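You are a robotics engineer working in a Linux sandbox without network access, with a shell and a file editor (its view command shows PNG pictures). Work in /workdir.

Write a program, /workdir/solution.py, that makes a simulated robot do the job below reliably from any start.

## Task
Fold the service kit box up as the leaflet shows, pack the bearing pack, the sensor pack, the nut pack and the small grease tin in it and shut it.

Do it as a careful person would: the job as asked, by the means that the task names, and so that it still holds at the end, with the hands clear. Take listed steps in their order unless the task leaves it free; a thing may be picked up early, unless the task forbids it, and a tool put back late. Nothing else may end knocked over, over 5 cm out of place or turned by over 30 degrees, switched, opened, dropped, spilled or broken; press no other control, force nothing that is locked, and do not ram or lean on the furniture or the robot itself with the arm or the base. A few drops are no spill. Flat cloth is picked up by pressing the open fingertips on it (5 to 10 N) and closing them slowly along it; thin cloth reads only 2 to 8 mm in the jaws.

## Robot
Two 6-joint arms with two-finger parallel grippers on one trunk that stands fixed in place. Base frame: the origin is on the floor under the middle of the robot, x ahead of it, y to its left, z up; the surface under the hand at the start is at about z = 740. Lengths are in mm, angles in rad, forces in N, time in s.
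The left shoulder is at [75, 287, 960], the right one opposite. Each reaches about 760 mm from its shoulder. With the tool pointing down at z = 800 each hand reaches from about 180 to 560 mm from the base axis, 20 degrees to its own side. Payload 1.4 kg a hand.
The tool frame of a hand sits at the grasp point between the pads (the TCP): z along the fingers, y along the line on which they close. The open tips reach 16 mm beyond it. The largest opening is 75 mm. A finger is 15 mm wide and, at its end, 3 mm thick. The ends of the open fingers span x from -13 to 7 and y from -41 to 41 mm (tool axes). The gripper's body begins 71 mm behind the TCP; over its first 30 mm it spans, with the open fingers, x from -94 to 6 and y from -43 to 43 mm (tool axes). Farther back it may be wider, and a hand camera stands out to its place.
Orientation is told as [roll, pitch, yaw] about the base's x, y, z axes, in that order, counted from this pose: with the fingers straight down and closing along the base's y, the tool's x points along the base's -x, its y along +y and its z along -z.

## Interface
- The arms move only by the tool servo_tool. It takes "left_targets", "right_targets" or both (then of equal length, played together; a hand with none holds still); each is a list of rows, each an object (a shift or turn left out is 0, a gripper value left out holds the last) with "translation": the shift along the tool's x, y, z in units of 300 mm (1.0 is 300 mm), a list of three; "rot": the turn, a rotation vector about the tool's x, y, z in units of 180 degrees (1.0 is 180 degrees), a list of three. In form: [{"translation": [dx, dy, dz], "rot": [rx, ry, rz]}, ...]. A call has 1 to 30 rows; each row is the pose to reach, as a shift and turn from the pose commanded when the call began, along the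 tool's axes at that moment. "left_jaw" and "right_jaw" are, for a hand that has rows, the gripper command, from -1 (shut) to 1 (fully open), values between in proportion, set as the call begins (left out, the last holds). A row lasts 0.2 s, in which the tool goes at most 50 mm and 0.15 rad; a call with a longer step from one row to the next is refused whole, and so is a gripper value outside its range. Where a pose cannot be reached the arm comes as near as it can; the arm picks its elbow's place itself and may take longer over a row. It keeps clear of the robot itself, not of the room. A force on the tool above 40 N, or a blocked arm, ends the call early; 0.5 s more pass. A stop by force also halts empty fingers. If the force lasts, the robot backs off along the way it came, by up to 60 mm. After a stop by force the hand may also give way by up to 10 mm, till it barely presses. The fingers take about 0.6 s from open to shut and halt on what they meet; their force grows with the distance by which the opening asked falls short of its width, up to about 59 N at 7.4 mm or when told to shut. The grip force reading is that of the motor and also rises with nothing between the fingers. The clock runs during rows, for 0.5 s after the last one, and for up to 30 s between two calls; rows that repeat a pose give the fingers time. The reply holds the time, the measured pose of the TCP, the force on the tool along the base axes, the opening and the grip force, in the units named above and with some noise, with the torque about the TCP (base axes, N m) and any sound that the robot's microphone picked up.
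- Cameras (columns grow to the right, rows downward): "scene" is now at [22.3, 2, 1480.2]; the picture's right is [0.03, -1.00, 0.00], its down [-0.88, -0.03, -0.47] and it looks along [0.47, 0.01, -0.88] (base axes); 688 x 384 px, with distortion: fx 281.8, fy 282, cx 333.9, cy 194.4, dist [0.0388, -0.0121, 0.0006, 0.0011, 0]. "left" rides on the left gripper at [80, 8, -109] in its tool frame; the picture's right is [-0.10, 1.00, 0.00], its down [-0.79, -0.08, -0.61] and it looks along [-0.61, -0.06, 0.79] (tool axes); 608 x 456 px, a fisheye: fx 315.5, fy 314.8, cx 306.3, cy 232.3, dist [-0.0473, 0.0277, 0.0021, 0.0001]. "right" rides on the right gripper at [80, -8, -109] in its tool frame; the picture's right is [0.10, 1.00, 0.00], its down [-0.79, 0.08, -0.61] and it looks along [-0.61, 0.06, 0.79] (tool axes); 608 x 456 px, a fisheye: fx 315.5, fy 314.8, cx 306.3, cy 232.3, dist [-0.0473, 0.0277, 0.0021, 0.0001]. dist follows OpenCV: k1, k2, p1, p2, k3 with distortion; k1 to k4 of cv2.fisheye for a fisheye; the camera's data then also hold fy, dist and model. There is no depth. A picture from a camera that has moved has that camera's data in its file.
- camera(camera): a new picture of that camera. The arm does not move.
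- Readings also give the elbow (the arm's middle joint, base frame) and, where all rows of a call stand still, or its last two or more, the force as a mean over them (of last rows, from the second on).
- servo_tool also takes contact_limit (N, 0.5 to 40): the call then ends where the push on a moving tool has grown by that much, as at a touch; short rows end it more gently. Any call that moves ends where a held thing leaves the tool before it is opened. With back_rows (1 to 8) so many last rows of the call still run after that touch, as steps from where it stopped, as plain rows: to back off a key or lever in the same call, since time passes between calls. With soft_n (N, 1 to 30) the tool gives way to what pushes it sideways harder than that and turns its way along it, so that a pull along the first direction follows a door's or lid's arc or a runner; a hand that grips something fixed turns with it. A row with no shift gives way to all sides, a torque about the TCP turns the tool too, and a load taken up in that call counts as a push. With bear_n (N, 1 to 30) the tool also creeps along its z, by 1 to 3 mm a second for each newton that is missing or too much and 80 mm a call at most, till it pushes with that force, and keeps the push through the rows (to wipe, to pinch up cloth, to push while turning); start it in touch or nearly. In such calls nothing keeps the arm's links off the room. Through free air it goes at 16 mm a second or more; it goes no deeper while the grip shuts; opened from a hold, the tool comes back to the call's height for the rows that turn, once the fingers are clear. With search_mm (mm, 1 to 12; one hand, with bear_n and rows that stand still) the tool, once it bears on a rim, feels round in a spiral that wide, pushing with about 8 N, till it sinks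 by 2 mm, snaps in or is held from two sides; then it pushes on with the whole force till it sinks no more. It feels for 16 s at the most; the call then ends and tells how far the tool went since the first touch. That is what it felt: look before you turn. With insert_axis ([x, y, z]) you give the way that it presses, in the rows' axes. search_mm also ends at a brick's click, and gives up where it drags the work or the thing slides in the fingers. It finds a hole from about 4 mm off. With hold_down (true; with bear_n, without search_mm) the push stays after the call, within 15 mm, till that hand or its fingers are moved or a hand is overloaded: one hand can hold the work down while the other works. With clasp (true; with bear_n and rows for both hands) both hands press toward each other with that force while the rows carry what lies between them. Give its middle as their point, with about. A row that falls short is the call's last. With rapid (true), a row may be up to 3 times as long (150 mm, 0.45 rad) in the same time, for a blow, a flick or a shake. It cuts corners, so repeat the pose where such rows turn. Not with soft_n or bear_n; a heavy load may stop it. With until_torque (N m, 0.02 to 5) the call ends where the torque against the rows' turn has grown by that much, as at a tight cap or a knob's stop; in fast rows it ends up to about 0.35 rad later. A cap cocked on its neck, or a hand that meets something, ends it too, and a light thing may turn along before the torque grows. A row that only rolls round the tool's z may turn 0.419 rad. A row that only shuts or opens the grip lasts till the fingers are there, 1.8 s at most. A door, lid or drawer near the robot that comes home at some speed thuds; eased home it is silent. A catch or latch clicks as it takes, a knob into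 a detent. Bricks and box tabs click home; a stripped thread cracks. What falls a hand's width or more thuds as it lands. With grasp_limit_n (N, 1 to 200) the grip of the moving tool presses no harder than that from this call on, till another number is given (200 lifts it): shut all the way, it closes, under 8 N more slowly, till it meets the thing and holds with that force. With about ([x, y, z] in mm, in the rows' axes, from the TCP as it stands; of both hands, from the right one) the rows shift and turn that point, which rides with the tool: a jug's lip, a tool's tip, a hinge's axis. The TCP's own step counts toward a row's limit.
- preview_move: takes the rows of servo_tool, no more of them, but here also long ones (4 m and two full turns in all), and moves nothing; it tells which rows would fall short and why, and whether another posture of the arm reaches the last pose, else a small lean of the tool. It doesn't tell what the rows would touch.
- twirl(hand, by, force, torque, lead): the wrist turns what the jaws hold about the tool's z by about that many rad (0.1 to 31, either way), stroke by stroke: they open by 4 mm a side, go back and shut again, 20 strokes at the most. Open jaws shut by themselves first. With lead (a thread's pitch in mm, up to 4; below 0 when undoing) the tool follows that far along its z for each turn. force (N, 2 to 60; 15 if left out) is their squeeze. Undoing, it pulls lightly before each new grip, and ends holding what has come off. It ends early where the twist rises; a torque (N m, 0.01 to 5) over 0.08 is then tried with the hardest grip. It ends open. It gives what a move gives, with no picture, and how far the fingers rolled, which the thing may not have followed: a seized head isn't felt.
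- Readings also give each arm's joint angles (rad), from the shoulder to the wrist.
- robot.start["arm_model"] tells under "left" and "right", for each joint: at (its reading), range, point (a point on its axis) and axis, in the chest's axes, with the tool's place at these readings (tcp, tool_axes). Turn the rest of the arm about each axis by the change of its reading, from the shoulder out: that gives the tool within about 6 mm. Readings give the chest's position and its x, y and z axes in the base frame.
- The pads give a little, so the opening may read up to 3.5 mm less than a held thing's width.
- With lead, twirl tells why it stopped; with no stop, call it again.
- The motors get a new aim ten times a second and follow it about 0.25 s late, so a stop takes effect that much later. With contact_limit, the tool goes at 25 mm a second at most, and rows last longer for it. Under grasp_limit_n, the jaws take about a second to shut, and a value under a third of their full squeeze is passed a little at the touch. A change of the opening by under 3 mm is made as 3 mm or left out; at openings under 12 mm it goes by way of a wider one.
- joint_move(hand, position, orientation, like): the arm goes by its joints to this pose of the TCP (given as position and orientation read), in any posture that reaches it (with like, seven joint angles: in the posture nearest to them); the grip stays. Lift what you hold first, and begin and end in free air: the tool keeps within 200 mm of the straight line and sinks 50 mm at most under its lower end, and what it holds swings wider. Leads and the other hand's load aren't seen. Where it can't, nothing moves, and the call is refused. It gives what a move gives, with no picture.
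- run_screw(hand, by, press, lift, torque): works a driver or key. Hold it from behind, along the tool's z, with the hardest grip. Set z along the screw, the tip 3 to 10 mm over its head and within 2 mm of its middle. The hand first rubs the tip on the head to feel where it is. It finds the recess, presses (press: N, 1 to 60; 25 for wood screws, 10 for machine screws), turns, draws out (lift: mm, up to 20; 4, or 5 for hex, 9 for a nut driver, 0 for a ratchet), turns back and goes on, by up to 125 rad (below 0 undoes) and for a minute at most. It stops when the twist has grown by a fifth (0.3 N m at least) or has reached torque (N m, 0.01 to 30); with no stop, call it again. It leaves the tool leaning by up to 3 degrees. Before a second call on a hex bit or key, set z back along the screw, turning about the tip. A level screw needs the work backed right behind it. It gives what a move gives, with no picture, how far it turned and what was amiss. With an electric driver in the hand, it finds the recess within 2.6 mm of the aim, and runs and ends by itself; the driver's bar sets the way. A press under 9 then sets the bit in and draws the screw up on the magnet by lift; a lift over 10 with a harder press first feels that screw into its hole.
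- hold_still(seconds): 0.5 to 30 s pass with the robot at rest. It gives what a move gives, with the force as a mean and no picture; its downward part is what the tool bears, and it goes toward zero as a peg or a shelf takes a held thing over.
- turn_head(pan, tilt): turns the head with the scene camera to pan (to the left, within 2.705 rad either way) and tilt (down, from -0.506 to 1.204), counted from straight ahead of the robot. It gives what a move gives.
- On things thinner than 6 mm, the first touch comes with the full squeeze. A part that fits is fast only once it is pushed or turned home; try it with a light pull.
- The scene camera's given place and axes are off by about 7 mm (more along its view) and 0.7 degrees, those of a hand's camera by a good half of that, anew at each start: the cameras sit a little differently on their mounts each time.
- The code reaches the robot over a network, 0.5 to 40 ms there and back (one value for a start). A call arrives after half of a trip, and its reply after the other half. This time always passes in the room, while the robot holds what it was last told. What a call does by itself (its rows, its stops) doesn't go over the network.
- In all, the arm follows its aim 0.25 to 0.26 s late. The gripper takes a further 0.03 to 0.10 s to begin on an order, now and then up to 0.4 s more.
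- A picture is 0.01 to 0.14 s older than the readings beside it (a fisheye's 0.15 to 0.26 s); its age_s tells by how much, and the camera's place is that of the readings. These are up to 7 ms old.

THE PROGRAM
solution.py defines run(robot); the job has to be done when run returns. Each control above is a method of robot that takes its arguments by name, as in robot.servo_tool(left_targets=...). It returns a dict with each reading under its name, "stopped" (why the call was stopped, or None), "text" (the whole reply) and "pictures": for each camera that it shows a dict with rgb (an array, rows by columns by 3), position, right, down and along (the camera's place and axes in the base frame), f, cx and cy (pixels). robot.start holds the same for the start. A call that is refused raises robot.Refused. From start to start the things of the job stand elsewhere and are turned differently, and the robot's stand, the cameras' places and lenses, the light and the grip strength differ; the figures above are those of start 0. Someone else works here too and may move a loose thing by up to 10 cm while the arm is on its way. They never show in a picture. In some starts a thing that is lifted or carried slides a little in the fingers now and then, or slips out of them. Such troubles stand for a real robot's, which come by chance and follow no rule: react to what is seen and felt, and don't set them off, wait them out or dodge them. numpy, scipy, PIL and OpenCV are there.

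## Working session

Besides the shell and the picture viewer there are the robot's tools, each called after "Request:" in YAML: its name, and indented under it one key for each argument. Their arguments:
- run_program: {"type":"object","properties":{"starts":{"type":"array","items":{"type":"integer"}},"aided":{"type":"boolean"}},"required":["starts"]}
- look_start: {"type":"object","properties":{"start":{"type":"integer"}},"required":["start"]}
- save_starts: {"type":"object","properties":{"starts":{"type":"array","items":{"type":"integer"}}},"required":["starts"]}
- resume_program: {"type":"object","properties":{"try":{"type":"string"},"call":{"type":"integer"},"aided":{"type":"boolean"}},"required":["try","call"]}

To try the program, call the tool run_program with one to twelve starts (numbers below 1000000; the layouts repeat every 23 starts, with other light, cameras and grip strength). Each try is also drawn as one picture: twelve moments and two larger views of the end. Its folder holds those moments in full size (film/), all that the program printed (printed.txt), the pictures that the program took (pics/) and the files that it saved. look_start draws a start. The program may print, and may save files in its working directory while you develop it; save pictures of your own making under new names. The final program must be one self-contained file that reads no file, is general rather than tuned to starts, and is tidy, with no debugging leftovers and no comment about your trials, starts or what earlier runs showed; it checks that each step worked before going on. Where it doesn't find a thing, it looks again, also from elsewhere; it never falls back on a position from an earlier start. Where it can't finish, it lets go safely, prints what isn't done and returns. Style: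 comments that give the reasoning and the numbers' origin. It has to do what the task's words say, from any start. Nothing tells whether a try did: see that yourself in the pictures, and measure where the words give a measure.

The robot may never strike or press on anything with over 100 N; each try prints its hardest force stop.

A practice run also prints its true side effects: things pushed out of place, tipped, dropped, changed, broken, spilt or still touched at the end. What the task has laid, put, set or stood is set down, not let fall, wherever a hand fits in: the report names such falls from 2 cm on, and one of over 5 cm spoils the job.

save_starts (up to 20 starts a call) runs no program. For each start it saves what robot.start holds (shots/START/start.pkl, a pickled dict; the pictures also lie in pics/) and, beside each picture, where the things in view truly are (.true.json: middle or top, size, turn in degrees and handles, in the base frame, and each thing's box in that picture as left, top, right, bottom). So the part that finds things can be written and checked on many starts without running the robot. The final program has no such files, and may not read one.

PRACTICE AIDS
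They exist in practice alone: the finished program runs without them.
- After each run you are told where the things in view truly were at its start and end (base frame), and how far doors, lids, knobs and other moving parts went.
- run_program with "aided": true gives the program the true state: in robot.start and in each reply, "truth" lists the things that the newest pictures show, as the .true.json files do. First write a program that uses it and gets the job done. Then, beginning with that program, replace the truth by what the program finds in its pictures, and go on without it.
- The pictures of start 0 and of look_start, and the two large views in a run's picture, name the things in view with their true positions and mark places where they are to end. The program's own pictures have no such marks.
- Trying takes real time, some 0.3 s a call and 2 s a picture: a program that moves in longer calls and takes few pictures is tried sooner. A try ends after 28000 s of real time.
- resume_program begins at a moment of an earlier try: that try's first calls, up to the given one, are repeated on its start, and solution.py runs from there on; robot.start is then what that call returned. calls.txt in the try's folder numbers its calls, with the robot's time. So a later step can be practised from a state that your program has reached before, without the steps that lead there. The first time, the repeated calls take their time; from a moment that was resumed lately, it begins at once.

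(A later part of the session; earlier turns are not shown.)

```bash
cd /workdir; ls; wc -l src/*; cat src/f_fold.py
```

```text
dev
geo_fit.py
keep
pics
runs
shots
solution.py
src
start0
summ.py
truth_pose.json
   280 src/a_geom.py
   116 src/b_box.py
   173 src/c_arms.py
   253 src/d_space.py
   116 src/e1_picture.py
   216 src/e2_belief.py
    97 src/e3_things.py
   206 src/e4_eyes.py
   114 src/f2_carry.py
   485 src/f_fold.py
   369 src/g_job.py
  2425 total


# ---------------------------------------------------------------- the ways to fold

TORQUE = 1.25                      # N mm that a mm of crease resists with while it is being folded
SET = 0.58                         # the share of a fold that stays once it has been held for some seconds

# The creases' angles once the inner wall's tabs have clicked into the floor.
LOCKED = {"front": (90, 0), "top": (79, 0), "inner": (101, 0), **{name + end: (90, 0) for name in ("side", "front ear") for end in "+-"}}

# Where a hand may hold the blank down: panel, cost (the nearer to the floor the better), place in the flat blank.
FLOOR_SPOTS = [("floor", 0, (x, y)) for y in (-35, 35) for x in (0, -50, 50)]
HOLDING_SPOTS = FLOOR_SPOTS + [(name, cost, (x, y)) for name, cost, y in (("front", 2, -102), ("back", 2, 102), ("inner", 6, -158), ("lid", 6, 170))
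                               for x in (0, -50, 50)]
LID_SPOTS = [("lid", cost, (x, y)) for cost, y in ((0, 190), (3, 160)) for x in (0, -40, 40)]


def crease_length(name):
    panel = PANELS[name]
    p = apply(inverse(panel.crease), np.column_stack([panel.outline, np.zeros(len(panel.outline))]))
    return np.ptp(p[p[:, 0] < 0.5, 1])


def across(elevation, sign, lean=0):
    """In a crease's frame: fingers that point at the crease from this elevation and close across it."""
    return axes((-cos(elevation), 0, -sin(elevation)), (0, sign, 0)) @ ry(np.radians(lean))


def against(key, way, box, names, opening=0):
    """Shift a key along `way` to where its fingers just touch these panels, coming from that way."""
    balls = place_balls(key.pose, hand_balls("left", opening)[:2 * len(FINGER)])
    shift = 60.0
    for _ in range(12):
        gap = box.gaps(balls + np.append(way * shift, 0))[among(names)].min()
        shift -= gap
        if gap < 0.3 or shift < -10:
            break
    return key.shifted(way * shift)


def flank_slope(R, outward):
    """By how many degrees the flank of the shut fingers that faces against `outward` looks upward."""
    near, far = (turn(frame(R=R), [(x, y, z) for x in (6, back) for y in (-thick, thick)]) for z, thick, back in ((16, 3, -6), (0, 5.3, -18)))
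    run = (far @ outward).min() - (near @ outward).min()
    return np.degrees(np.arctan2(run, 16 * -R[2, 2]))


def polar(radius, angle):
    """A vector in a crease's frame."""
    return np.array([radius * cos(angle), 0, radius * sin(angle)])


def stages(start, end, step):
    return np.linspace(start, end, int(abs(end - start) / step) + 2)


def push(box, name, along, R, effort=1.0, finger=0.0):
    """Fingers that push a panel round a level crease: by its edge while it is low, later on its face."""
    C, family = box.crease(name, along), [name] if name.startswith("side") else with_children(name)
    ahead = [other for other in family if other in (name, "inner") or box.angles[other] < 50]
    corners = apply(inverse(C), np.vstack([box.corners(other) for other in ahead])) * (1, 0, 1)
    edge = turn(C, corners[np.linalg.norm(corners, axis=1).argmax()])
    span, out = np.linalg.norm(edge), unit(edge)
    normal, level = np.cross(C[:3, 1], out), np.cross(C[:3, 1], UP)
    rise = np.degrees(np.arctan2(out[2], out @ level)) % 360
    face = np.clip((rise - 60) / 30, 0, 1)
    radius = span - face * np.clip(0.3 * span, 17, 45)
    tip = C[:3, 3] + radius * out + (1 - face) * 17 * R[:, 2]
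    # A fingertip that drags on the table would wedge: it keeps 7 mm above it, if the edge is high enough.
    tip[2] = max(tip[2], TABLE + np.clip(C[2, 3] + edge[2] - TABLE - 9, 3.5, 7))
    key = against(key_at(np.eye(4), tip, R, (0, finger, TIP)), level if rise < 90 else normal, box, family, 2 * abs(finger))
    # Friction lifts the edge only while the fingers also push toward the crease.
    slant = np.clip(rise + flank_slope(R, level) + 15, 28, 90)
    lift = TORQUE * crease_length(name) / radius
    # Panels with a second crease would buckle there under the full push.
    inward = {"front": 3, "back": 1.5}.get(name, 6)
    force = -effort * lift * normal - (1 - face) * max(lift * cos(slant) / sin(slant), inward * cos(rise)) * out
    return Step(key.pushing(force), 2 * abs(finger), box, with_children(name) + ["table"], speed=25 if span < 120 else 45,
                steer=-normal if effort else None)


def push_plan(box, name, top, along, R, finger=0.0):
    start = box.angles[name]
    steps = [push(box.but({name: angle}), name, along, R, float(angle > start), finger) for angle in stages(start, top, 15)]
    beside = Step(steps[0].key.shifted(17 * box.crease(name)[:3, 0]), steps[0].opening, box, ["table"], exact=True)
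    touch = Step(steps[0].key.pushing((0, 0, 0)), steps[0].opening, box, steps[0].touching, speed=25)
    return [drawn_out(beside, 50), beside, touch] + steps


class Work:
    """An operation on the box.

    Its options are pairs of a cost and the arguments of one way to plan it. `places` are where the box may be
    put for it, the best first: y and yaw (degrees) at which the arms' reach and joint limits allow it.
    """
    spots, locked = HOLDING_SPOTS, False

    def __init__(self, name, places=()):
        self.name, self.places = name, places

    def __str__(self):
        return f"{type(self).__name__.lower()} of the {self.name}"

    def holds(self, eyes, box, steps, hand):
        """The options of the hand that holds the box down meanwhile, and the steps that it has to leave room for."""
        boxes = [step.box for step in steps[::max(len(steps) // 3, 1)] + steps[-1:]]
        return [(cost + extra, (spot, R, boxes)) for name, extra, spot in self.spots
                if all(later.lies_flat(name) for later in boxes) and on_map(eyes.from_edge, apply(box.base, [(*spot, 0)]))[0] > 20
                for cost, R in leanings(np.eye(4), (0.5, SIGN[hand], 0), 30)], steps[::2] + steps[-1:]

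    def hold_plan(self, box, spot, R, boxes):
        """Shut fingertips pressing on a panel that lies on the table."""
        key = key_at(box.base, (*spot, CARD + 1), box.base[:3, :3].T @ R, force=(0, 0, -20))
        flat = [name for name in PANELS if boxes[0].lies_flat(name)] + ["table"]
        return ([Step(key.shifted(-65 * R[:, 2]), 0, box)] + [Step(key.shifted(z * UP), 0, box, flat) for z in (6, 2, -2)] +
                [Step(key.pushing((0, 0, -10)), 0, box, flat, weighs=True)] + [Step(key, 0, later, flat) for later in boxes])

    def act(self, space, hand, steps):
        return space.perform(hand, steps)


class Pinch(Work):
    """Lift a panel that lies flat: one fingertip presses beside its crease, the other pinches its edge."""
    spots = None

    def length(self):
        return PANELS[self.name].length + (PANELS["inner"].length if self.name == "top" else 0)

    def options(self, eyes, box):
        reach, options = crease_length(self.name) / 2 - 30, []
        for along in (0, -reach, reach):
            crease, edge, beyond = on_map(eyes.from_edge, apply(box.crease(self.name, along), [(x, 0, 0) for x in (-5, self.length(), self.length() + 12)]))
            # The outer fingertip must not catch on the table's edge: it stands on the table, or the card overhangs.
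            risk = 3 * max(8 - max(beyond, -edge), 0)
            options += [(abs(along) / 30 + risk + abs(lean) + (38 - top) * 1.5, (along, sign, lean, top)) for sign in (1, -1)
                        for lean in (0, -15, 15, -30, 30) for top in (38, 33, 28, 23) if crease > 10]
        return options

    def plan(self, box, along, sign, lean, top):
        name = self.name
        C, start = box.crease(name, along), box.angles[name] + (box.angles["inner"] if name == "top" else 0)
        corner = -6 * np.sign(lean)
        lead = max(start, 0) + 4.5           # by this the panel is ahead of the line between the fingertips
        span = self.length() * cos(lead)
        weight = 26 if start < 8 else 20
        touching = ["table", PANELS[name].parent] + with_children(name)

        def step(z, tilt, opening, press=0, inward=0.0, **manner):
            inward *= np.clip((35 - tilt) / 20, 0, 1) * (1 if start < 8 else 0.6)
            key = key_at(C, (-5, 0, z), across(90 + tilt, sign, lean), (corner, -sign * opening / 2, TIP), (-inward * press, 0, -press))
            return Step(key, opening, box.but({name: tilt + lead}), touching, **manner)

        wide = span + 14
        steps = [step(40, -4.5, wide), step(7, -4.5, wide), step(0, -4.5, wide, 1, speed=12), step(0, -4.5, wide, 14, speed=12, weighs=True),
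                 step(0, -4.5, wide, weight, speed=12), step(0, -4.5, wide, weight, 0.31, speed=12), step(0, -4.5, span + 2, weight, 0.31, grip=11)]
        steps += [step(0, tilt, span + 1, weight, 0.31, grip=11, spin=5) for tilt in np.linspace(-4.5, top, 4)[1:]]
        steps[-1].hold = 8
        steps += [Step(steps[-1].key.pushing((0, 0, -press)), 75, steps[-1].box, touching) for press in (10, 0)]
        return steps + [drawn_out(steps[-1], 50, box)]

    def outcome(self, box):
        return {"inner" if self.name == "top" else self.name: (15, 10)}


class Sweep(Work):
    """Push a panel whose edge is off the table so far past its place that it stays there when it springs back."""
    TOPS = {"side": 150, "front": 90, "wing": 152}

    def __init__(self, name, places):
        super().__init__(name, places)
        # Held beyond the floor, the box would fold at the crease opposite the wall.
        kind = name.rstrip("+-")
        self.top, self.spots = self.TOPS[kind], {"side": HOLDING_SPOTS, "front": FLOOR_SPOTS, "wing": LID_SPOTS}[kind]

    def options(self, eyes, box):
        reach = crease_length(self.name) / 2 - 25
        outward = box.crease(self.name)[:3, 0]
        return [(cost + abs(along) / 30 + max(-flank_slope(R, outward), 0), (along, R))
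                for along in (0, -reach, reach) for cost, R in leanings(np.eye(4), -outward, 15)]

    def plan(self, box, along, R):
        steps = push_plan(box, self.name, self.top, along, R)
        steps[-1].hold = 10
        # The way back ends where the panel no longer follows.
        steps += [Step(step.key.pushing((0, 0, 0)), 0, step.box, step.touching) for step in steps[-2:2:-1]
                  if step.box.angles[self.name] > SET * self.top - 15]
        return steps + [drawn_out(steps[-1], 55)]

    def outcome(self, box):
        return {"front": (42, 15), "inner": (30, 15)} if self.name == "front" else {self.name: (SET * self.top, 25)}


class Twist(Work):
    """Fingers that reach down along an ear's upright crease, hold the ear by its faces and turn it in."""

    def options(self, eyes, box):
        return [(abs(lean) / 2 + 2 * (150 - top) + i, (top, sign, lean, upright))
                for sign in (1, -1) for lean in (0, -12, 12, -24, 24) for top in (150, 142, 134) for i, upright in enumerate((89, 80))]

    def plan(self, box, top, sign, lean, upright):
        name, side = self.name, PANELS[self.name].parent
        start, held = box.angles[name], box.but({side: upright})
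        down, radius = -np.sign(box.crease(name)[2, 1]), PANELS[name].length - (9 if sign > 0 else 16)

        def step(shape, angle, opening, **manner):
            R = held.crease(name, fold=angle)[:3, :3] @ axes((0, down, 0), (sign, 0, 0)) @ ry(np.radians(lean))
            key = key_at(np.eye(4), apply(shape.crease(name, fold=angle), (radius, down * 4, 0)), R)
            return Step(key, opening, shape.but({name: angle}), [name], **manner)

        wide = 30 + abs(upright - box.angles[side]) / 2
        steps = [step(box, start, wide), step(held, start, wide)] + [step(held, angle, 3, grip=40) for angle in stages(start, top, 25)]
        steps[-1].hold = 12
        rest = min(SET * top, 90)
        steps += [step(held, rest, 3, grip=40), step(box, rest, 3, grip=40), step(box, rest, 24)]
        return [drawn_out(steps[0], 45)] + steps + [drawn_out(steps[-1], 45)]

    def outcome(self, box):
        return {self.name: (84, 25)}


class Roll(Work):
    """Open fingers astride the front wall: the leading one rolls the inner wall over, the other backs the front."""

    def options(self, eyes, box):
        return [(abs(along - 40) / 2, (along, sign)) for along in (40, 30, 50, 58) for sign in (1, -1)]

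    def plan(self, box, along, sign):
        start, top, inner = (box.angles[name] for name in ("front", "top", "inner"))
        C, family = box.crease("front", sign * along), with_children("front")
        touching, wide = family + ["front ear+", "front ear-"], 52

        def on_wall(front, top, over):
            """The spot on the inner wall that the leading fingertip keeps to."""
            return (polar(PANELS["front"].length, front) + polar(PANELS["top"].length, front + top) + polar(34, front + over) +
                    polar(CARD / 2, front + over - 90))

        def step(front, top, over, force, tilt=36, opening=wide):
            key = key_at(C, on_wall(front, top, over), across(90 - tilt, sign), (0, -sign * opening / 2, TIP), force)
            return Step(key, opening, box.but({"front": front, "top": top, "inner": over - top}), touching, speed=25)

        steps = []
        for angle in np.linspace(start, 90, 3):
            steps.append(step(angle, top, top + inner, polar(2.2 * (angle - start) / (90 - start + 1), angle + 90)))
            steps[-1].key = against(steps[-1].key, C[:3, 0], steps[-1].box, family, wide).pushing(steps[-1].key.force)
        steps = [Step(steps[0].key.shifted(turn(C, shift)), wide, box) for shift in ((30, 0, 40), (10, 0, 0))] + steps
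        steps += [step(90, 12, over, polar(3.5, 180 + over)) for over in np.linspace(top + inner, 90, 4)[1:]]
        backing = np.array([CARD / 2, 0, 22])
        for top, over, press, squeeze in ((12, 100, 12, 0), (15, 120, 16, 4), (25, 140, 14, 7), (45, 160, 12, 8), (60, 180, 12, 9)):
            line = on_wall(90, top, over) - backing
            tilt = np.clip(np.degrees(np.arctan2(line[2], -line[0])) - (over - 100) / 10, -5, 36)
            steps.append(step(90, top, over, (0, 0, -press), tilt, np.linalg.norm(line)))
            steps[-1].opening -= squeeze
        done = steps[-1].box.but({"top": 90, "inner": 90, "side+": 90, "side-": 90})

        def seat(lean, height, press, opening=10, grip=8):
            key = key_at(C, (-3.4, 0, height), across(90, sign, lean), (-6, 0, TIP))
            return Step(Key(key.pose, (0, 0, -press), (-85, 0, -71)), opening, done, touching + ["body", "side+", "side-"], speed=20, grip=grip)

        steps += [seat(0, 19, 0), seat(12, 9, 5), seat(24, 9, 10), seat(26, 9, 20), seat(20, 9, 0), seat(20, 9, 0, 26, None)]
        return steps + [seat(0, 75, 0, 26, None)]

    def act(self, space, hand, steps):
        arms, clicks = space.arms, space.arms.clicks
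        space.perform(hand, steps[:8])
        for step in steps[8:13]:
            space.perform(hand, [step])
            space.eyes.note("roll", hand)  # DEV
            if arms.lag(hand)[2] < -20:
                raise Trouble("the inner wall has jammed")
        if not 6 < arms.opening(hand) < 17:
            raise Trouble("the two walls are not between the fingers")
        if space.perform(hand, steps[13:-3]):
            for press in (25, 29, 33, 37, 41):
                if arms.clicks >= clicks + 2 or arms.opening(hand) < 5 or not arms.move(rest=4, **{hand: steps[-4].key.pushing((0, 0, -press))}):
                    break
                space.eyes.note(f"seat {press}", hand)  # DEV
        self.locked = arms.clicks > clicks
        return space.perform(hand, steps[-3:])

    def outcome(self, box):
        if not self.locked:
            return {"front": (55, 20), "top": (30, 10), "inner": (70, 25)}
        return LOCKED


class Lift(Work):
    """Fingers that hold a wing by its faces raise the back wall with the lid. Pushed from below, the lid's hinge might fold instead."""
    # The pull tips the tray unless it is held down near the back wall.
    spots = [("floor", cost + abs(x) / 10, (x, y)) for cost, y in ((0, 30), (6, 0)) for x in (0, -30, 30)]

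    def options(self, eyes, box):
        return [(80 - top + abs(lean - 35) / 5, (end, sign, lean, top))
                for end in (-1, 1) for sign in (1, -1) for lean in (5, 20, 35, 48) for top in (80, 70, 60)]

    def plan(self, box, end, sign, lean, top):
        wing, start = "wing" + "+-"[end < 0], box.angles["back"]

        def step(angle, opening, pull=0, **manner):
            shape = box.but({"back": angle})
            key = key_at(shape.crease(wing, -end * (10 + lean / 4), box.angles[wing]), (20, 0, 0), across(0, sign, -end * sign * lean))
            # A force whose line goes through the hinge folds the back wall's crease alone.
            hinge = shape.crease("lid", -end * 87)
            return Step(Key(key.pose, pull * hinge[:3, 2], apply(inverse(key.pose), hinge[:3, 3])), opening, shape, [wing], **manner)

        steps = [step(start, 30, exact=True), step(start, 3, grip=45)] + [step(angle, 3, 3, grip=45, spin=15) for angle in stages(start, top, 15)[1:]]
        steps[-1].hold = 12
        steps += [step(angle, 3, grip=45, spin=15) for angle in stages(top, SET * top, 15)[1:]] + [step(SET * top, 26)]
        return [drawn_out(steps[0], 50)] + steps + [drawn_out(steps[-1], 55)]

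    def outcome(self, box):
        return {"back": (40, 12), "lid": (box.angles["lid"] + 4, 15)}


class Bend(Work):
    """Fingers that hold the flap by its faces and turn it; the lid leans back as far as the wrist needs."""

    def options(self, eyes, box):
        return [((118 - top) * 2 + (50 - low) / 4 + abs(lean) / 3 + abs(along - 30) / 10, (top, low, along * sign, sign, lean))
                for top in (118, 110) for low in (45, 30, 15, 2) for along in (30, 0, 50) for sign in (1, -1) for lean in (0, -15, 15, -30)]

    def plan(self, box, top, low, along, sign, lean):
        back, start = box.angles["back"], box.angles["flap"]

        def step(share, angle, opening, **manner):
            shape = box.but({"back": back + share * min(low - back, 0), "flap": angle})
            key = key_at(shape.crease("flap", along, angle), (14, 0, 0), across(0, sign, lean))
            return Step(key, opening, shape, ["flap", "lid"], **manner)

        steps = [step(0, start, 30)] + [step(share, start + share * (top - start), 3, grip=45) for share in np.linspace(0, 1, 6)]
        steps[-1].hold = 12
        steps += [step(0.6, SET * top, 3, grip=45), step(0.6, SET * top, 26)]
        return [drawn_out(steps[0], 50)] + steps + [drawn_out(steps[-1], 50)]

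    def outcome(self, box):
        return {"back": (box.angles["back"] - 7, 6), "flap": (67, 15)}


def way_to(box, goal, share=1.0):
    """The box on its way to a place. It turns with its long lid on the robot's side, away from the leaflet."""
    start, end = (np.array([*T[:2, 3], (np.arctan2(T[1, 0], T[0, 0]) + np.pi / 2) % (2 * np.pi) - np.pi / 2]) for T in (box.base, goal))
    count = int(share * np.linalg.norm((end - start) * (1, 1, 200)) / 40) + 2
    return [box.but(base=on_table(*place)) for place in np.linspace(start, start + share * (end - start), count)]


class Drag(Work):
    """Fingers that take a standing wall by its faces and slide the box to a place, or a part of the way."""
    spots = None

    def __init__(self, goal):
        super().__init__("box")
        self.goal = goal

    def options(self, eyes, box):
        return [(60 * (1 - share) + abs(lean) / 3 + abs(along) / 15, (name, along, sign, lean, share))
                for name in SIDES if box.angles[name] > 55 for along in (0, -40, 40) for sign in (1, -1)
                for lean in (0, -15, 15, -30, 30) for share in (1, 0.6, 0.3)]

    def plan(self, box, name, along, sign, lean, share):
        # Leant inward a little, a loose wall keeps the floor on the table.
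        angle = box.angles[name]
        held = np.clip(90, angle, angle + 5)

        def step(shape, angle, opening, lift=0, **manner):
            key = key_at(shape.crease(name, along, angle), (PANELS[name].length - 22, 0, 0), across(0, sign, lean))
            return Step(key.shifted(lift * UP), opening, shape, [name], **manner)

        way = way_to(box, self.goal, share)
        steps = [step(box, angle, 34), step(box, angle, 3, grip=25)] + [step(shape, held, 3, 2, grip=25, spin=20) for shape in way]
        steps += [step(way[-1], angle, 3, grip=25, spin=20, exact=True), step(way[-1], angle, 26)]
        return [drawn_out(steps[0], 50)] + steps + [drawn_out(steps[-1], 50)]

    def outcome(self, box):
        return {}


class Shut(Work):
    """Open fingers: the leading one pushes the lid over, and the other comes to stand behind the back wall."""
    LATE = 8                       # so many of its last steps come after the other hand has left the front wall
    tucked = False

    def options(self, eyes, box):
        return [(abs(lean) / 3, (sign, lean)) for sign in (1, -1) for lean in (0, -12, 12, -24, 24)]

    def plan(self, box, sign, lean):
        upright, half, corner = box.but({"back": 90}), 35, -6 * np.sign(lean)
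        # The rear fingertip comes to stay 2 mm behind the wall and 18 mm under the hinge.
        C, behind = box.crease("back"), apply(upright.crease("lid"), (-18, 0, -CARD / 2 - 2))

        def tilted(tilt):
            return C[:3, :3] @ across(90 - tilt, sign, lean)

        def step(angle, tilt=None, press=0.0):
            shape = upright.but({"lid": angle, "flap": box.angles["flap"] if angle < 66 else 100})
            lid = shape.crease("lid", fold=angle)
            point, radius = (corner, -sign * half, TIP), 55
            if tilt is None:
                rear = apply(inverse(lid), behind)
                radius = rear[0] + np.sqrt(4 * half ** 2 - (rear[2] + CARD / 2) ** 2)
                tilt = 90 - angle + np.degrees(np.arcsin((rear[2] + CARD / 2) / (2 * half)))
            key = key_at(np.eye(4), apply(lid, (radius, 0, -CARD / 2)), tilted(tilt), point, press * lid[:3, 2])
            return Step(key, 2 * half, shape, ["lid", "back"], speed=35, exact=not press)

        def astride(back):
            share = (back - box.angles["back"]) / (91 - box.angles["back"])
            shape = box.but({"back": back, "lid": box.angles["lid"] + 9 * share})
            lid = shape.crease("lid", fold=shape.angles["lid"])
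            key = key_at(np.eye(4), apply(lid, (14, 0, -CARD / 2)), tilted(54), (corner, -sign * 14, TIP), 4.5 * share * unit(lid[:3, 2] - C[:3, 0]))
            return Step(key, 28, shape, ["back", "lid"], speed=25)

        if box.angles["lid"] < 45:
            steps = push_plan(box, "back", 90, 0, tilted(32), -sign * half)
            steps += [push(upright.but({"lid": max(box.angles["lid"], 15)}), "lid", 0, tilted(32), 1.0, -sign * half), step(30, 32), step(45, 36)]
        else:
            # A lid that has sprung open again keeps most of its fold, and would shut too early under such a push. So
            # the fingers push astride its hinge; they must not slide there, or their friction lifts the box.
            steps = [astride(back) for back in stages(box.angles["back"], 90, 12)]
            beside = Step(steps[0].key.shifted(17 * C[:3, 0]), 28, box, exact=True)
            steps = [drawn_out(beside, 50), beside] + steps
            for opening, force in ((28, 5), (50, 5), (70, 3)):
                key = key_at(np.eye(4), behind + 3 * UP, tilted(54), (corner, sign * opening / 2, TIP), -force * C[:3, 0])
                steps.append(Step(key, opening, upright, ["back", "lid"], speed=25))
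        steps += [step(58), step(69), step(73), step(77), step(83), step(90), step(90, press=8), step(90)]
        return steps + [drawn_out(steps[-1], 100)]

    def holds(self, eyes, box, steps, hand):
        steps = steps[:-self.LATE][-3:]
        return [(abs(lean) / 2 + abs(along) / 10 + abs(elevation - 42), (along, sign, lean, elevation, [step.box for step in steps[1:]]))
                for along in (0, -30, 30) for sign in (1, -1) for lean in (0, -15, 15) for elevation in (42, 35)], steps

    def hold_plan(self, box, along, sign, lean, elevation, boxes):
        """Slightly open fingers astride the front wall's upper edge: one presses on its top, one backs its face."""
        C, touching, half = box.crease("front", along), with_children("front"), 5
        key = key_at(C, (2 - 2 * half * sin(elevation), 0, 53), across(elevation, sign, lean), (-6 * np.sign(lean), -sign * half, TIP))
        beside, above = (Step(key.shifted(turn(C, shift)), 2 * half, box, touching, speed=25) for shift in ((10, 0, 4), (0, 0, 3)))
        return [drawn_out(beside, 45), beside, above] + [Step(key.pushing((0, 0, -12)), 2 * half, later, touching, speed=25) for later in boxes]

    def tuck_plan(self, box, along, sign, lean):
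        """Shut fingertips on the flap's face draw the lid down, and bend the flap in before it meets the front wall."""
        back, start = box.angles["back"], box.angles["flap"]
        high = 180 - back - box.angles["lid"]

        def step(slope, angle, dip, radius=30):
            shape = box.but({"back": 89, "lid": 91 - slope, "flap": angle}) if angle > start else box
            F = shape.crease("flap", along, angle)
            R = box.crease("front")[:3, :3] @ across(dip, sign, lean)
            key = against(key_at(np.eye(4), apply(F, (radius, 0, 0)), R), -F[:3, 2], shape, ["flap"])
            return Step(key, 0, shape, ["flap", "lid"] + with_children("front"), speed=20, exact=True)

        steps = [step(high, start, 42), step(high, 85, 38), step(high, 104, 34), step(21, 104, 34), step(17, 104, 34), step(13, 102, 34, 27)]
        away = Step(steps[-1].key.shifted(turn(box.base, (0, -22, 6))), 0, steps[-1].box, ["flap"])
        return [drawn_out(steps[0], 50), drawn_out(steps[0], 10)] + steps + [away, drawn_out(away, 50)]

    def act(self, space, hand, steps):
        arms, eyes, other = space.arms, space.eyes, OTHER[hand]
        early, late = steps[:-self.LATE], steps[-self.LATE:]
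        if not space.perform(hand, early):
            return False
        space.withdraw(other)
        eyes.expect({"back": (90, 2), "lid": (59, 4), "flap": (eyes.box.angles["flap"], 4)})
        space.confirm(other, steps[0].box.base)
        options = [(abs(lean) / 2 + abs(along) / 10, (along, sign, lean)) for along in (0, -20, 20) for sign in (1, -1) for lean in (0, -15, 15)]
        choice = space.choose(other, options, partial(self.tuck_plan, eyes.box), space.swept(hand, early[-1:] + late[:3]))
        if choice is None:
            raise Trouble("the flap cannot be reached")
        tuck = space.approach(other, self.tuck_plan, choice[1])
        space.perform(other, tuck[:5])
        for lid, finger in zip(late[:3], tuck[5:8]):
            arms.move(20, **{hand: lid.key, other: finger.key})
            arms.settle(hand)
            arms.settle(other)
            eyes.note("in", other)  # DEV
        space.perform(hand, late[3:4])
        space.perform(other, tuck[-2:])
        eyes.expect({"back": (88, 2), "lid": (85, 4), "flap": (90, 20)})
        space.confirm(other, steps[0].box.base)
        # Outside the wall the flap would have sprung back to under 70 degrees.
        self.tucked = eyes.box.angles["flap"] > 73
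        if not self.tucked:
            raise Trouble("the flap has missed the box")
        return space.perform(hand, late[4:])

    def outcome(self, box):
        if not self.tucked:
            return {"back": (54, 15), "lid": (50, 20), "flap": (68, 10)}
        return {"back": (88, 3), "lid": (92, 12), "flap": (88, 3)}
```

```bash
cd /workdir; cat src/b_box.py src/c_arms.py
```

```text
# ---------------------------------------------------------------- the box
# The blank, measured in pictures of it. Its frame: origin under the middle of the floor, y toward the lid.
# Names end in + or - for the two halves. Each panel: parent, a point of its crease, the way it runs
# from the crease when flat, and its convex outline.

CARD = 3.0


def blank():
    def both(*half):
        return list(half) + [(-x, y) for x, y in half[::-1]]

    panels = {
        "floor": (None, (0, 0), (1, 0), both((91.5, -76.6), (91.5, 76.7))),
        "front": ("floor", (0, -76.6), (0, -1), both((92, -127.55), (92, -76.6))),
        "top": ("front", (0, -127.55), (0, -1), both((89, -134.4), (90, -127.55))),
        "inner": ("top", (0, -134.4), (0, -1), both((86.5, -182.7), (89, -134.4))),
        "back": ("floor", (0, 76.7), (0, 1), both((91, 76.7), (91, 127.4))),
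        "lid": ("back", (0, 127.4), (0, 1), both((87, 127.4), (87, 270.4))),
        "flap": ("lid", (0, 270.4), (0, 1), both((82, 270.4), (70, 313.4))),
    }
    for end, s in (("+", 1), ("-", -1)):
        def half(*points):
            return [(s * x, y) for x, y in points[::s]]

        panels["side" + end] = ("floor", (s * 91.5, 0), (s, 0),
                                half((91.5, -73.2), (142.9, -73.2), (142.9, 73.2), (91.5, 73.2)))
        panels["front ear" + end] = ("side" + end, (s * 117, -73.2), (0, -1),
                                     half((93.5, -131.8), (131.5, -131.8), (141, -112), (141, -73.2), (93.5, -73.2)))
        panels["back ear" + end] = ("side" + end, (s * 117, 73.2), (0, 1),
                                    half((93.5, 73.2), (141, 73.2), (141, 112), (131.5, 131.8), (93.5, 131.8)))
        panels["wing" + end] = ("lid", (s * 87, 199), (s, 0),
                                half((87, 134), (100.5, 139.5), (114, 153), (123, 168), (129.6, 182), (129.6, 248),
                                     (87, 264.3)))
    return panels


class Panel:
    def __init__(self, parent, point, way, outline):
        self.parent = parent
        # The crease's frame: x along the flat panel, z toward the inside of the box; folding turns x toward z.
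        self.crease = frame((*point, CARD / 2), axes(UP, (*way, 0)))
        self.outline = np.array(outline, float)
        sides = np.roll(self.outline, -1, 0) - self.outline
        self.normals = sides[:, ::-1] * (1, -1) / np.linalg.norm(sides, axis=1)[:, None]
        self.offsets = (self.normals * self.outline).sum(1)
        self.length = ((self.outline - point) @ way).max()


PANELS = {name: Panel(*data) for name, data in blank().items()}
CREASES = [name for name in PANELS if name != "floor"]
SIDES = ("side-", "side+")
NORMALS = np.array([np.resize(panel.normals, (7, 2)).T for panel in PANELS.values()])
OFFSETS = np.array([np.resize(panel.offsets, (1, 7)) for panel in PANELS.values()])
# Each panel as a solid: the planes (a, b, c, d) of its rims and faces; inside it, ax + by + cz + d is below 0.
PLANES = np.array([np.vstack([np.column_stack([normals.T, np.zeros(7), -offsets[0]]), (0, 0, -1, 0), (0, 0, 1, -CARD)]).T
                   for normals, offsets in zip(NORMALS, OFFSETS)])


def among(names):
    return np.array([name in names for name in PANELS])


def with_children(name):
    return [name] + [other for child in CREASES if PANELS[child].parent == name for other in with_children(child)]


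def panel_frames(base, angles):
    """For each panel, the motion that takes its points in the flat blank to their place."""
    frames = {"floor": base}
    for name in CREASES:
        panel = PANELS[name]
        fold = frame(R=ry(-np.radians(angles[name])))
        frames[name] = frames[panel.parent] @ panel.crease @ fold @ inverse(panel.crease)
    return frames


class Shape:
    """The box in one pose and state of folding."""

    def __init__(self, base, angles):
        self.base, self.angles = base, dict(angles)
        self.frames = panel_frames(base, angles)
        self.backward = np.array([inverse(self.frames[name]) for name in PANELS])

    def but(self, angles=(), base=None):
        return Shape(self.base if base is None else base, {**self.angles, **dict(angles)})

    def crease(self, name, along=0.0, fold=0.0):
        panel = PANELS[name]
        return self.frames[panel.parent] @ panel.crease @ frame((0, along, 0), ry(-np.radians(fold)))

    def corners(self, name):
        outline = PANELS[name].outline
        return apply(self.frames[name], np.column_stack([outline, np.full(len(outline), CARD / 2)]))

    def lies_flat(self, name):
        return self.frames[name][2, 2] > cos(7) and self.corners(name)[:, 2].max() < TABLE + 20

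    def gaps(self, balls):
        """From each panel (rows, in the order of PANELS) to each ball (columns)."""
        p = balls[:, :3] @ self.backward[:, :3, :3].transpose(0, 2, 1) + self.backward[:, None, :3, 3]
        beside = np.maximum((p[..., :2] @ NORMALS - OFFSETS).max(2), 0)
        return np.hypot(beside, p[..., 2] - CARD / 2) - balls[:, 3] - CARD / 2

    def hits(self, origin, rays, names=PANELS):
        """How far each ray (columns) goes till it meets each of these panels (rows); infinite where it misses."""
        chosen = among(names)
        back, planes = self.backward[chosen], PLANES[chosen]
        room = -(back @ np.append(origin, 1))[:, None] @ planes
        rate = rays.astype(np.float32) @ (back[:, :3, :3].transpose(0, 2, 1) @ planes[:, :3]).astype(np.float32)
        way = room.astype(np.float32) / (rate + 1e-12)
        enter, leave = np.where(rate < 0, way, 0).max(2), np.where(rate < 0, np.inf, way).min(2)
        return np.where(enter < leave, enter, np.inf)


# ---------------------------------------------------------------- moving the arms
# The joints are springs with friction. To exert a force, the aim is set off by the joints' give under it,
# and to get where it is told, each joint is aimed beyond its goal by the play that friction leaves.

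STIFFNESS = np.array([80, 80, 80, 10, 10, 10.0])               # N m / rad, from lag against force readings
PLAY = np.array([0.004, 0.009, 0.008, 0.006, 0.004, 0.006])     # rad, from lag in free air
AIM_LOW, AIM_HIGH = Q_LOW - (0, 0, 0.1, 0, 0, 0) + 0.005, Q_HIGH - 0.005
ROW_TIME = 0.2


class Key:
    """A pose of a hand, with the force that it is to exert at a point of the tool."""

    def __init__(self, pose, force=(0, 0, 0), point=(0, 0, TIP)):
        self.pose, self.force, self.point = pose, np.asarray(force, float), np.asarray(point, float)

    def pushing(self, force):
        return Key(self.pose, force, self.point)

    def shifted(self, shift):
        return Key(frame(shift) @ self.pose, (0, 0, 0), self.point)


def key_at(base, place, R, point=(0, 0, TIP), force=(0, 0, 0)):
    """The key that has a point of the tool at a place; place, R and force are in the frame `base`."""
    return Key(base @ frame(np.asarray(place, float) - R @ point, R), turn(base, force), point)


def short_rows(paths):
    """The poses that follow the first one of each path, with more between them where needed: a row may be 50 mm and 0.15 rad long."""
    rows = {hand: [] for hand in paths}
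    for legs in zip(*(zip(poses, poses[1:]) for poses in paths.values())):
        count = int((np.array([separation(a, b) for a, b in legs]) / (48, 0.145)).max()) + 1
        for hand, (a, b) in zip(paths, legs):
            rows[hand] += [blend(a, b, (i + 1) / count) for i in range(count)]
    return rows


class Arms:
    def __init__(self, robot, errors):
        self.robot, self.errors, self.reply = robot, errors, robot.start
        self.carrying, self.clicks = False, 0
        self.command, self.goal, self.play, self.trim, self.key = {}, {}, {}, {}, {}
        self.jaw = {hand: self.opening(hand) for hand in HANDS}
        for hand in HANDS:
            self.restart(hand)

    def restart(self, hand, command=None):
        """Go on from where the hand stands. After a call that ended early, that is the robot's command, too."""
        self.command[hand] = read_pose(self.reply, hand) if command is None else command
        self.goal[hand], self.play[hand], self.trim[hand] = self.joints(hand), np.zeros(6), np.zeros(6)
        self.key[hand] = Key(self.pose(hand))

    def joints(self, hand):
        return solve(hand, read_pose(self.reply, hand))[0]

    def pose(self, hand):
        return true_pose(hand, self.joints(hand), self.errors(hand))

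    def opening(self, hand):
        return self.reply[hand + "_opening"]

    def joints_for(self, hand, pose):
        return motor_angles(hand, pose, self.errors(hand))

    def aim(self, hand):
        """The key that the hand was last led to, by what is now known of the arm's errors."""
        return Key(true_pose(hand, self.goal[hand], self.errors(hand)), self.key[hand].force, self.key[hand].point)

    def move(self, speed=80, spin=40, jaws=None, grip=None, rest=1, **paths):
        """Lead hands through lists of keys, in step, at so many mm and degrees a second."""
        paths = {hand: [self.aim(hand)] + (keys if isinstance(keys, list) else [keys]) for hand, keys in paths.items()}
        rows = {hand: [] for hand in paths}
        for i in range(max(len(keys) for keys in paths.values()) - 1):
            legs = {hand: (keys[min(i, len(keys) - 1)], keys[min(i + 1, len(keys) - 1)]) for hand, keys in paths.items()}
            count = 1
            for a, b in legs.values():
                way = np.linalg.norm(apply(a.pose, b.point) - apply(b.pose, b.point))
                angle = np.degrees(separation(a.pose, b.pose)[1])
                # Forces change by 4 N a row at most, so that nothing is struck.
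                count = max(count, way / (speed * ROW_TIME), angle / (spin * ROW_TIME), np.linalg.norm(a.force - b.force) / 4)
            for hand, (a, b) in legs.items():
                for s in np.linspace(0, 1, int(np.ceil(count)) + 1)[1:]:
                    q, room = self.joints_for(hand, blend(a.pose, b.pose, s, b.point))
                    if room < 0:
                        raise Trouble(f"a pose is out of the {hand} arm's reach")
                    torques = (1 - s) * joint_torques(hand, q, a.force, a.point) + s * joint_torques(hand, q, b.force, b.point)
                    rows[hand].append((q, torques / STIFFNESS + self.trim[hand]))
        for hand, keys in paths.items():
            self.key[hand] = keys[-1]
        return self.play_rows(rows, jaws, grip, rest)

    def lag(self, hand):
        key = self.key[hand]
        return apply(key.pose, key.point) - apply(self.pose(hand), key.point)

    def settle(self, hand, tries=3):
        """Aim past the key by what the hand lags behind it, so that it gets there against friction and light loads."""
        for _ in range(tries):
            if np.linalg.norm(self.lag(hand)) < 1:
                break
            # More would wind the arm up like a spring, to strike whatever lies behind when the hand slips off.
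            if np.linalg.norm(self.reply[hand + "_contact_force"]) > 16:
                raise Trouble(f"the {hand} hand is held up")
            # What the play can take of it is undone when the joint turns back; the rest stays.
            offset = self.play[hand] + 0.8 * (self.goal[hand] - self.joints(hand))
            self.play[hand] = np.clip(offset, -PLAY, PLAY)
            self.trim[hand] = np.clip(self.trim[hand] + offset - self.play[hand], -10 * PLAY - 0.03, 10 * PLAY + 0.03)
            self.move(**{hand: self.key[hand]})

    def move_joints(self, hand, path, jaws=None):
        """Go through free air along a line of joint angles."""
        rows = []
        for a, b in zip([self.goal[hand]] + path[:-1], path):
            count = int(max(abs(b - a).max() / 0.1, separation(forward(hand, a), forward(hand, b))[0] / 32)) + 1
            rows += [(a + (b - a) * s, np.zeros(6)) for s in np.linspace(0, 1, count + 1)[1:]]
        self.key[hand], self.trim[hand] = Key(true_pose(hand, path[-1], self.errors(hand))), np.zeros(6)
        return self.play_rows({hand: rows}, jaws, None, 2)

    def play_rows(self, rows, jaws, grip, rest):
        """Send rows of (joint angles, give); True if they ran to their end."""
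        aims = {hand: [self.command[hand]] for hand in rows}
        for hand, steps in rows.items():
            for q, give in steps + steps[-1:] * rest:
                self.play[hand] = np.clip(self.play[hand] + 3 * (q - self.goal[hand]), -PLAY, PLAY)
                self.goal[hand] = q
                aims[hand].append(forward(hand, np.clip(q + self.play[hand] + give, AIM_LOW, AIM_HIGH)))
        extras = {} if grip is None else {"grasp_limit_n": grip}
        for hand, opening in (jaws or {}).items():
            extras[hand + "_jaw"], self.jaw[hand] = min(opening / 37.5 - 1, 1.0), opening
        aims = short_rows(aims)
        while any(aims.values()):
            for hand, poses in aims.items():
                steps = [inverse(self.command[hand]) @ T for T in poses[:30]]
                extras[hand + "_targets"] = [{"translation": (T[:3, 3] / 300).tolist(), "rot": (rotvec(T[:3, :3]) / np.pi).tolist()}
                                             for T in steps]
            try:
                self.take(self.robot.servo_tool(**extras))
            except self.robot.Refused as refusal:
                for hand in aims:
                    self.restart(hand, self.command[hand])
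                raise Trouble(f"a move was refused: {refusal}") from None
            for hand, poses in aims.items():
                self.command[hand] = poses[:30][-1]
            extras, stop = {}, self.reply["stopped"] or ""
            if "left the tool" in stop and not self.carrying:
                # Card slides in the fingers by design. The stop has let both arms go slack: take up their forces and go on.
                row = re.search(r"row (\d+)", stop)
                row = max(int(row.group(1)) - 1, 0) if row else len(steps) - 1
                count = len(aims[hand])
                for hand in HANDS:
                    poses = aims.get(hand, [self.command[hand]] * count)[row:]
                    self.command[hand] = read_pose(self.reply, hand)
                    aims[hand] = [blend(self.command[hand], poses[0], s) for s in (0, 0.25, 0.5, 0.75)] + poses
                aims = short_rows(aims)
            elif stop or any("reach" in name for name in self.reply):
                print("STOP", stop, [self.reply[k] for k in self.reply if "reach" in k])  # DEV
                for hand in HANDS if stop else rows:
                    self.restart(hand)
                return False
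            else:
                aims = {hand: poses[30:] for hand, poses in aims.items()}
        return True

    def take(self, reply):
        self.reply = reply
        self.clicks += str(reply.get("heard")).count("click")
        if reply.get("heard"): print("heard", reply["heard"])  # DEV

    def wait(self, seconds):
        self.take(self.robot.hold_still(seconds=seconds))
```

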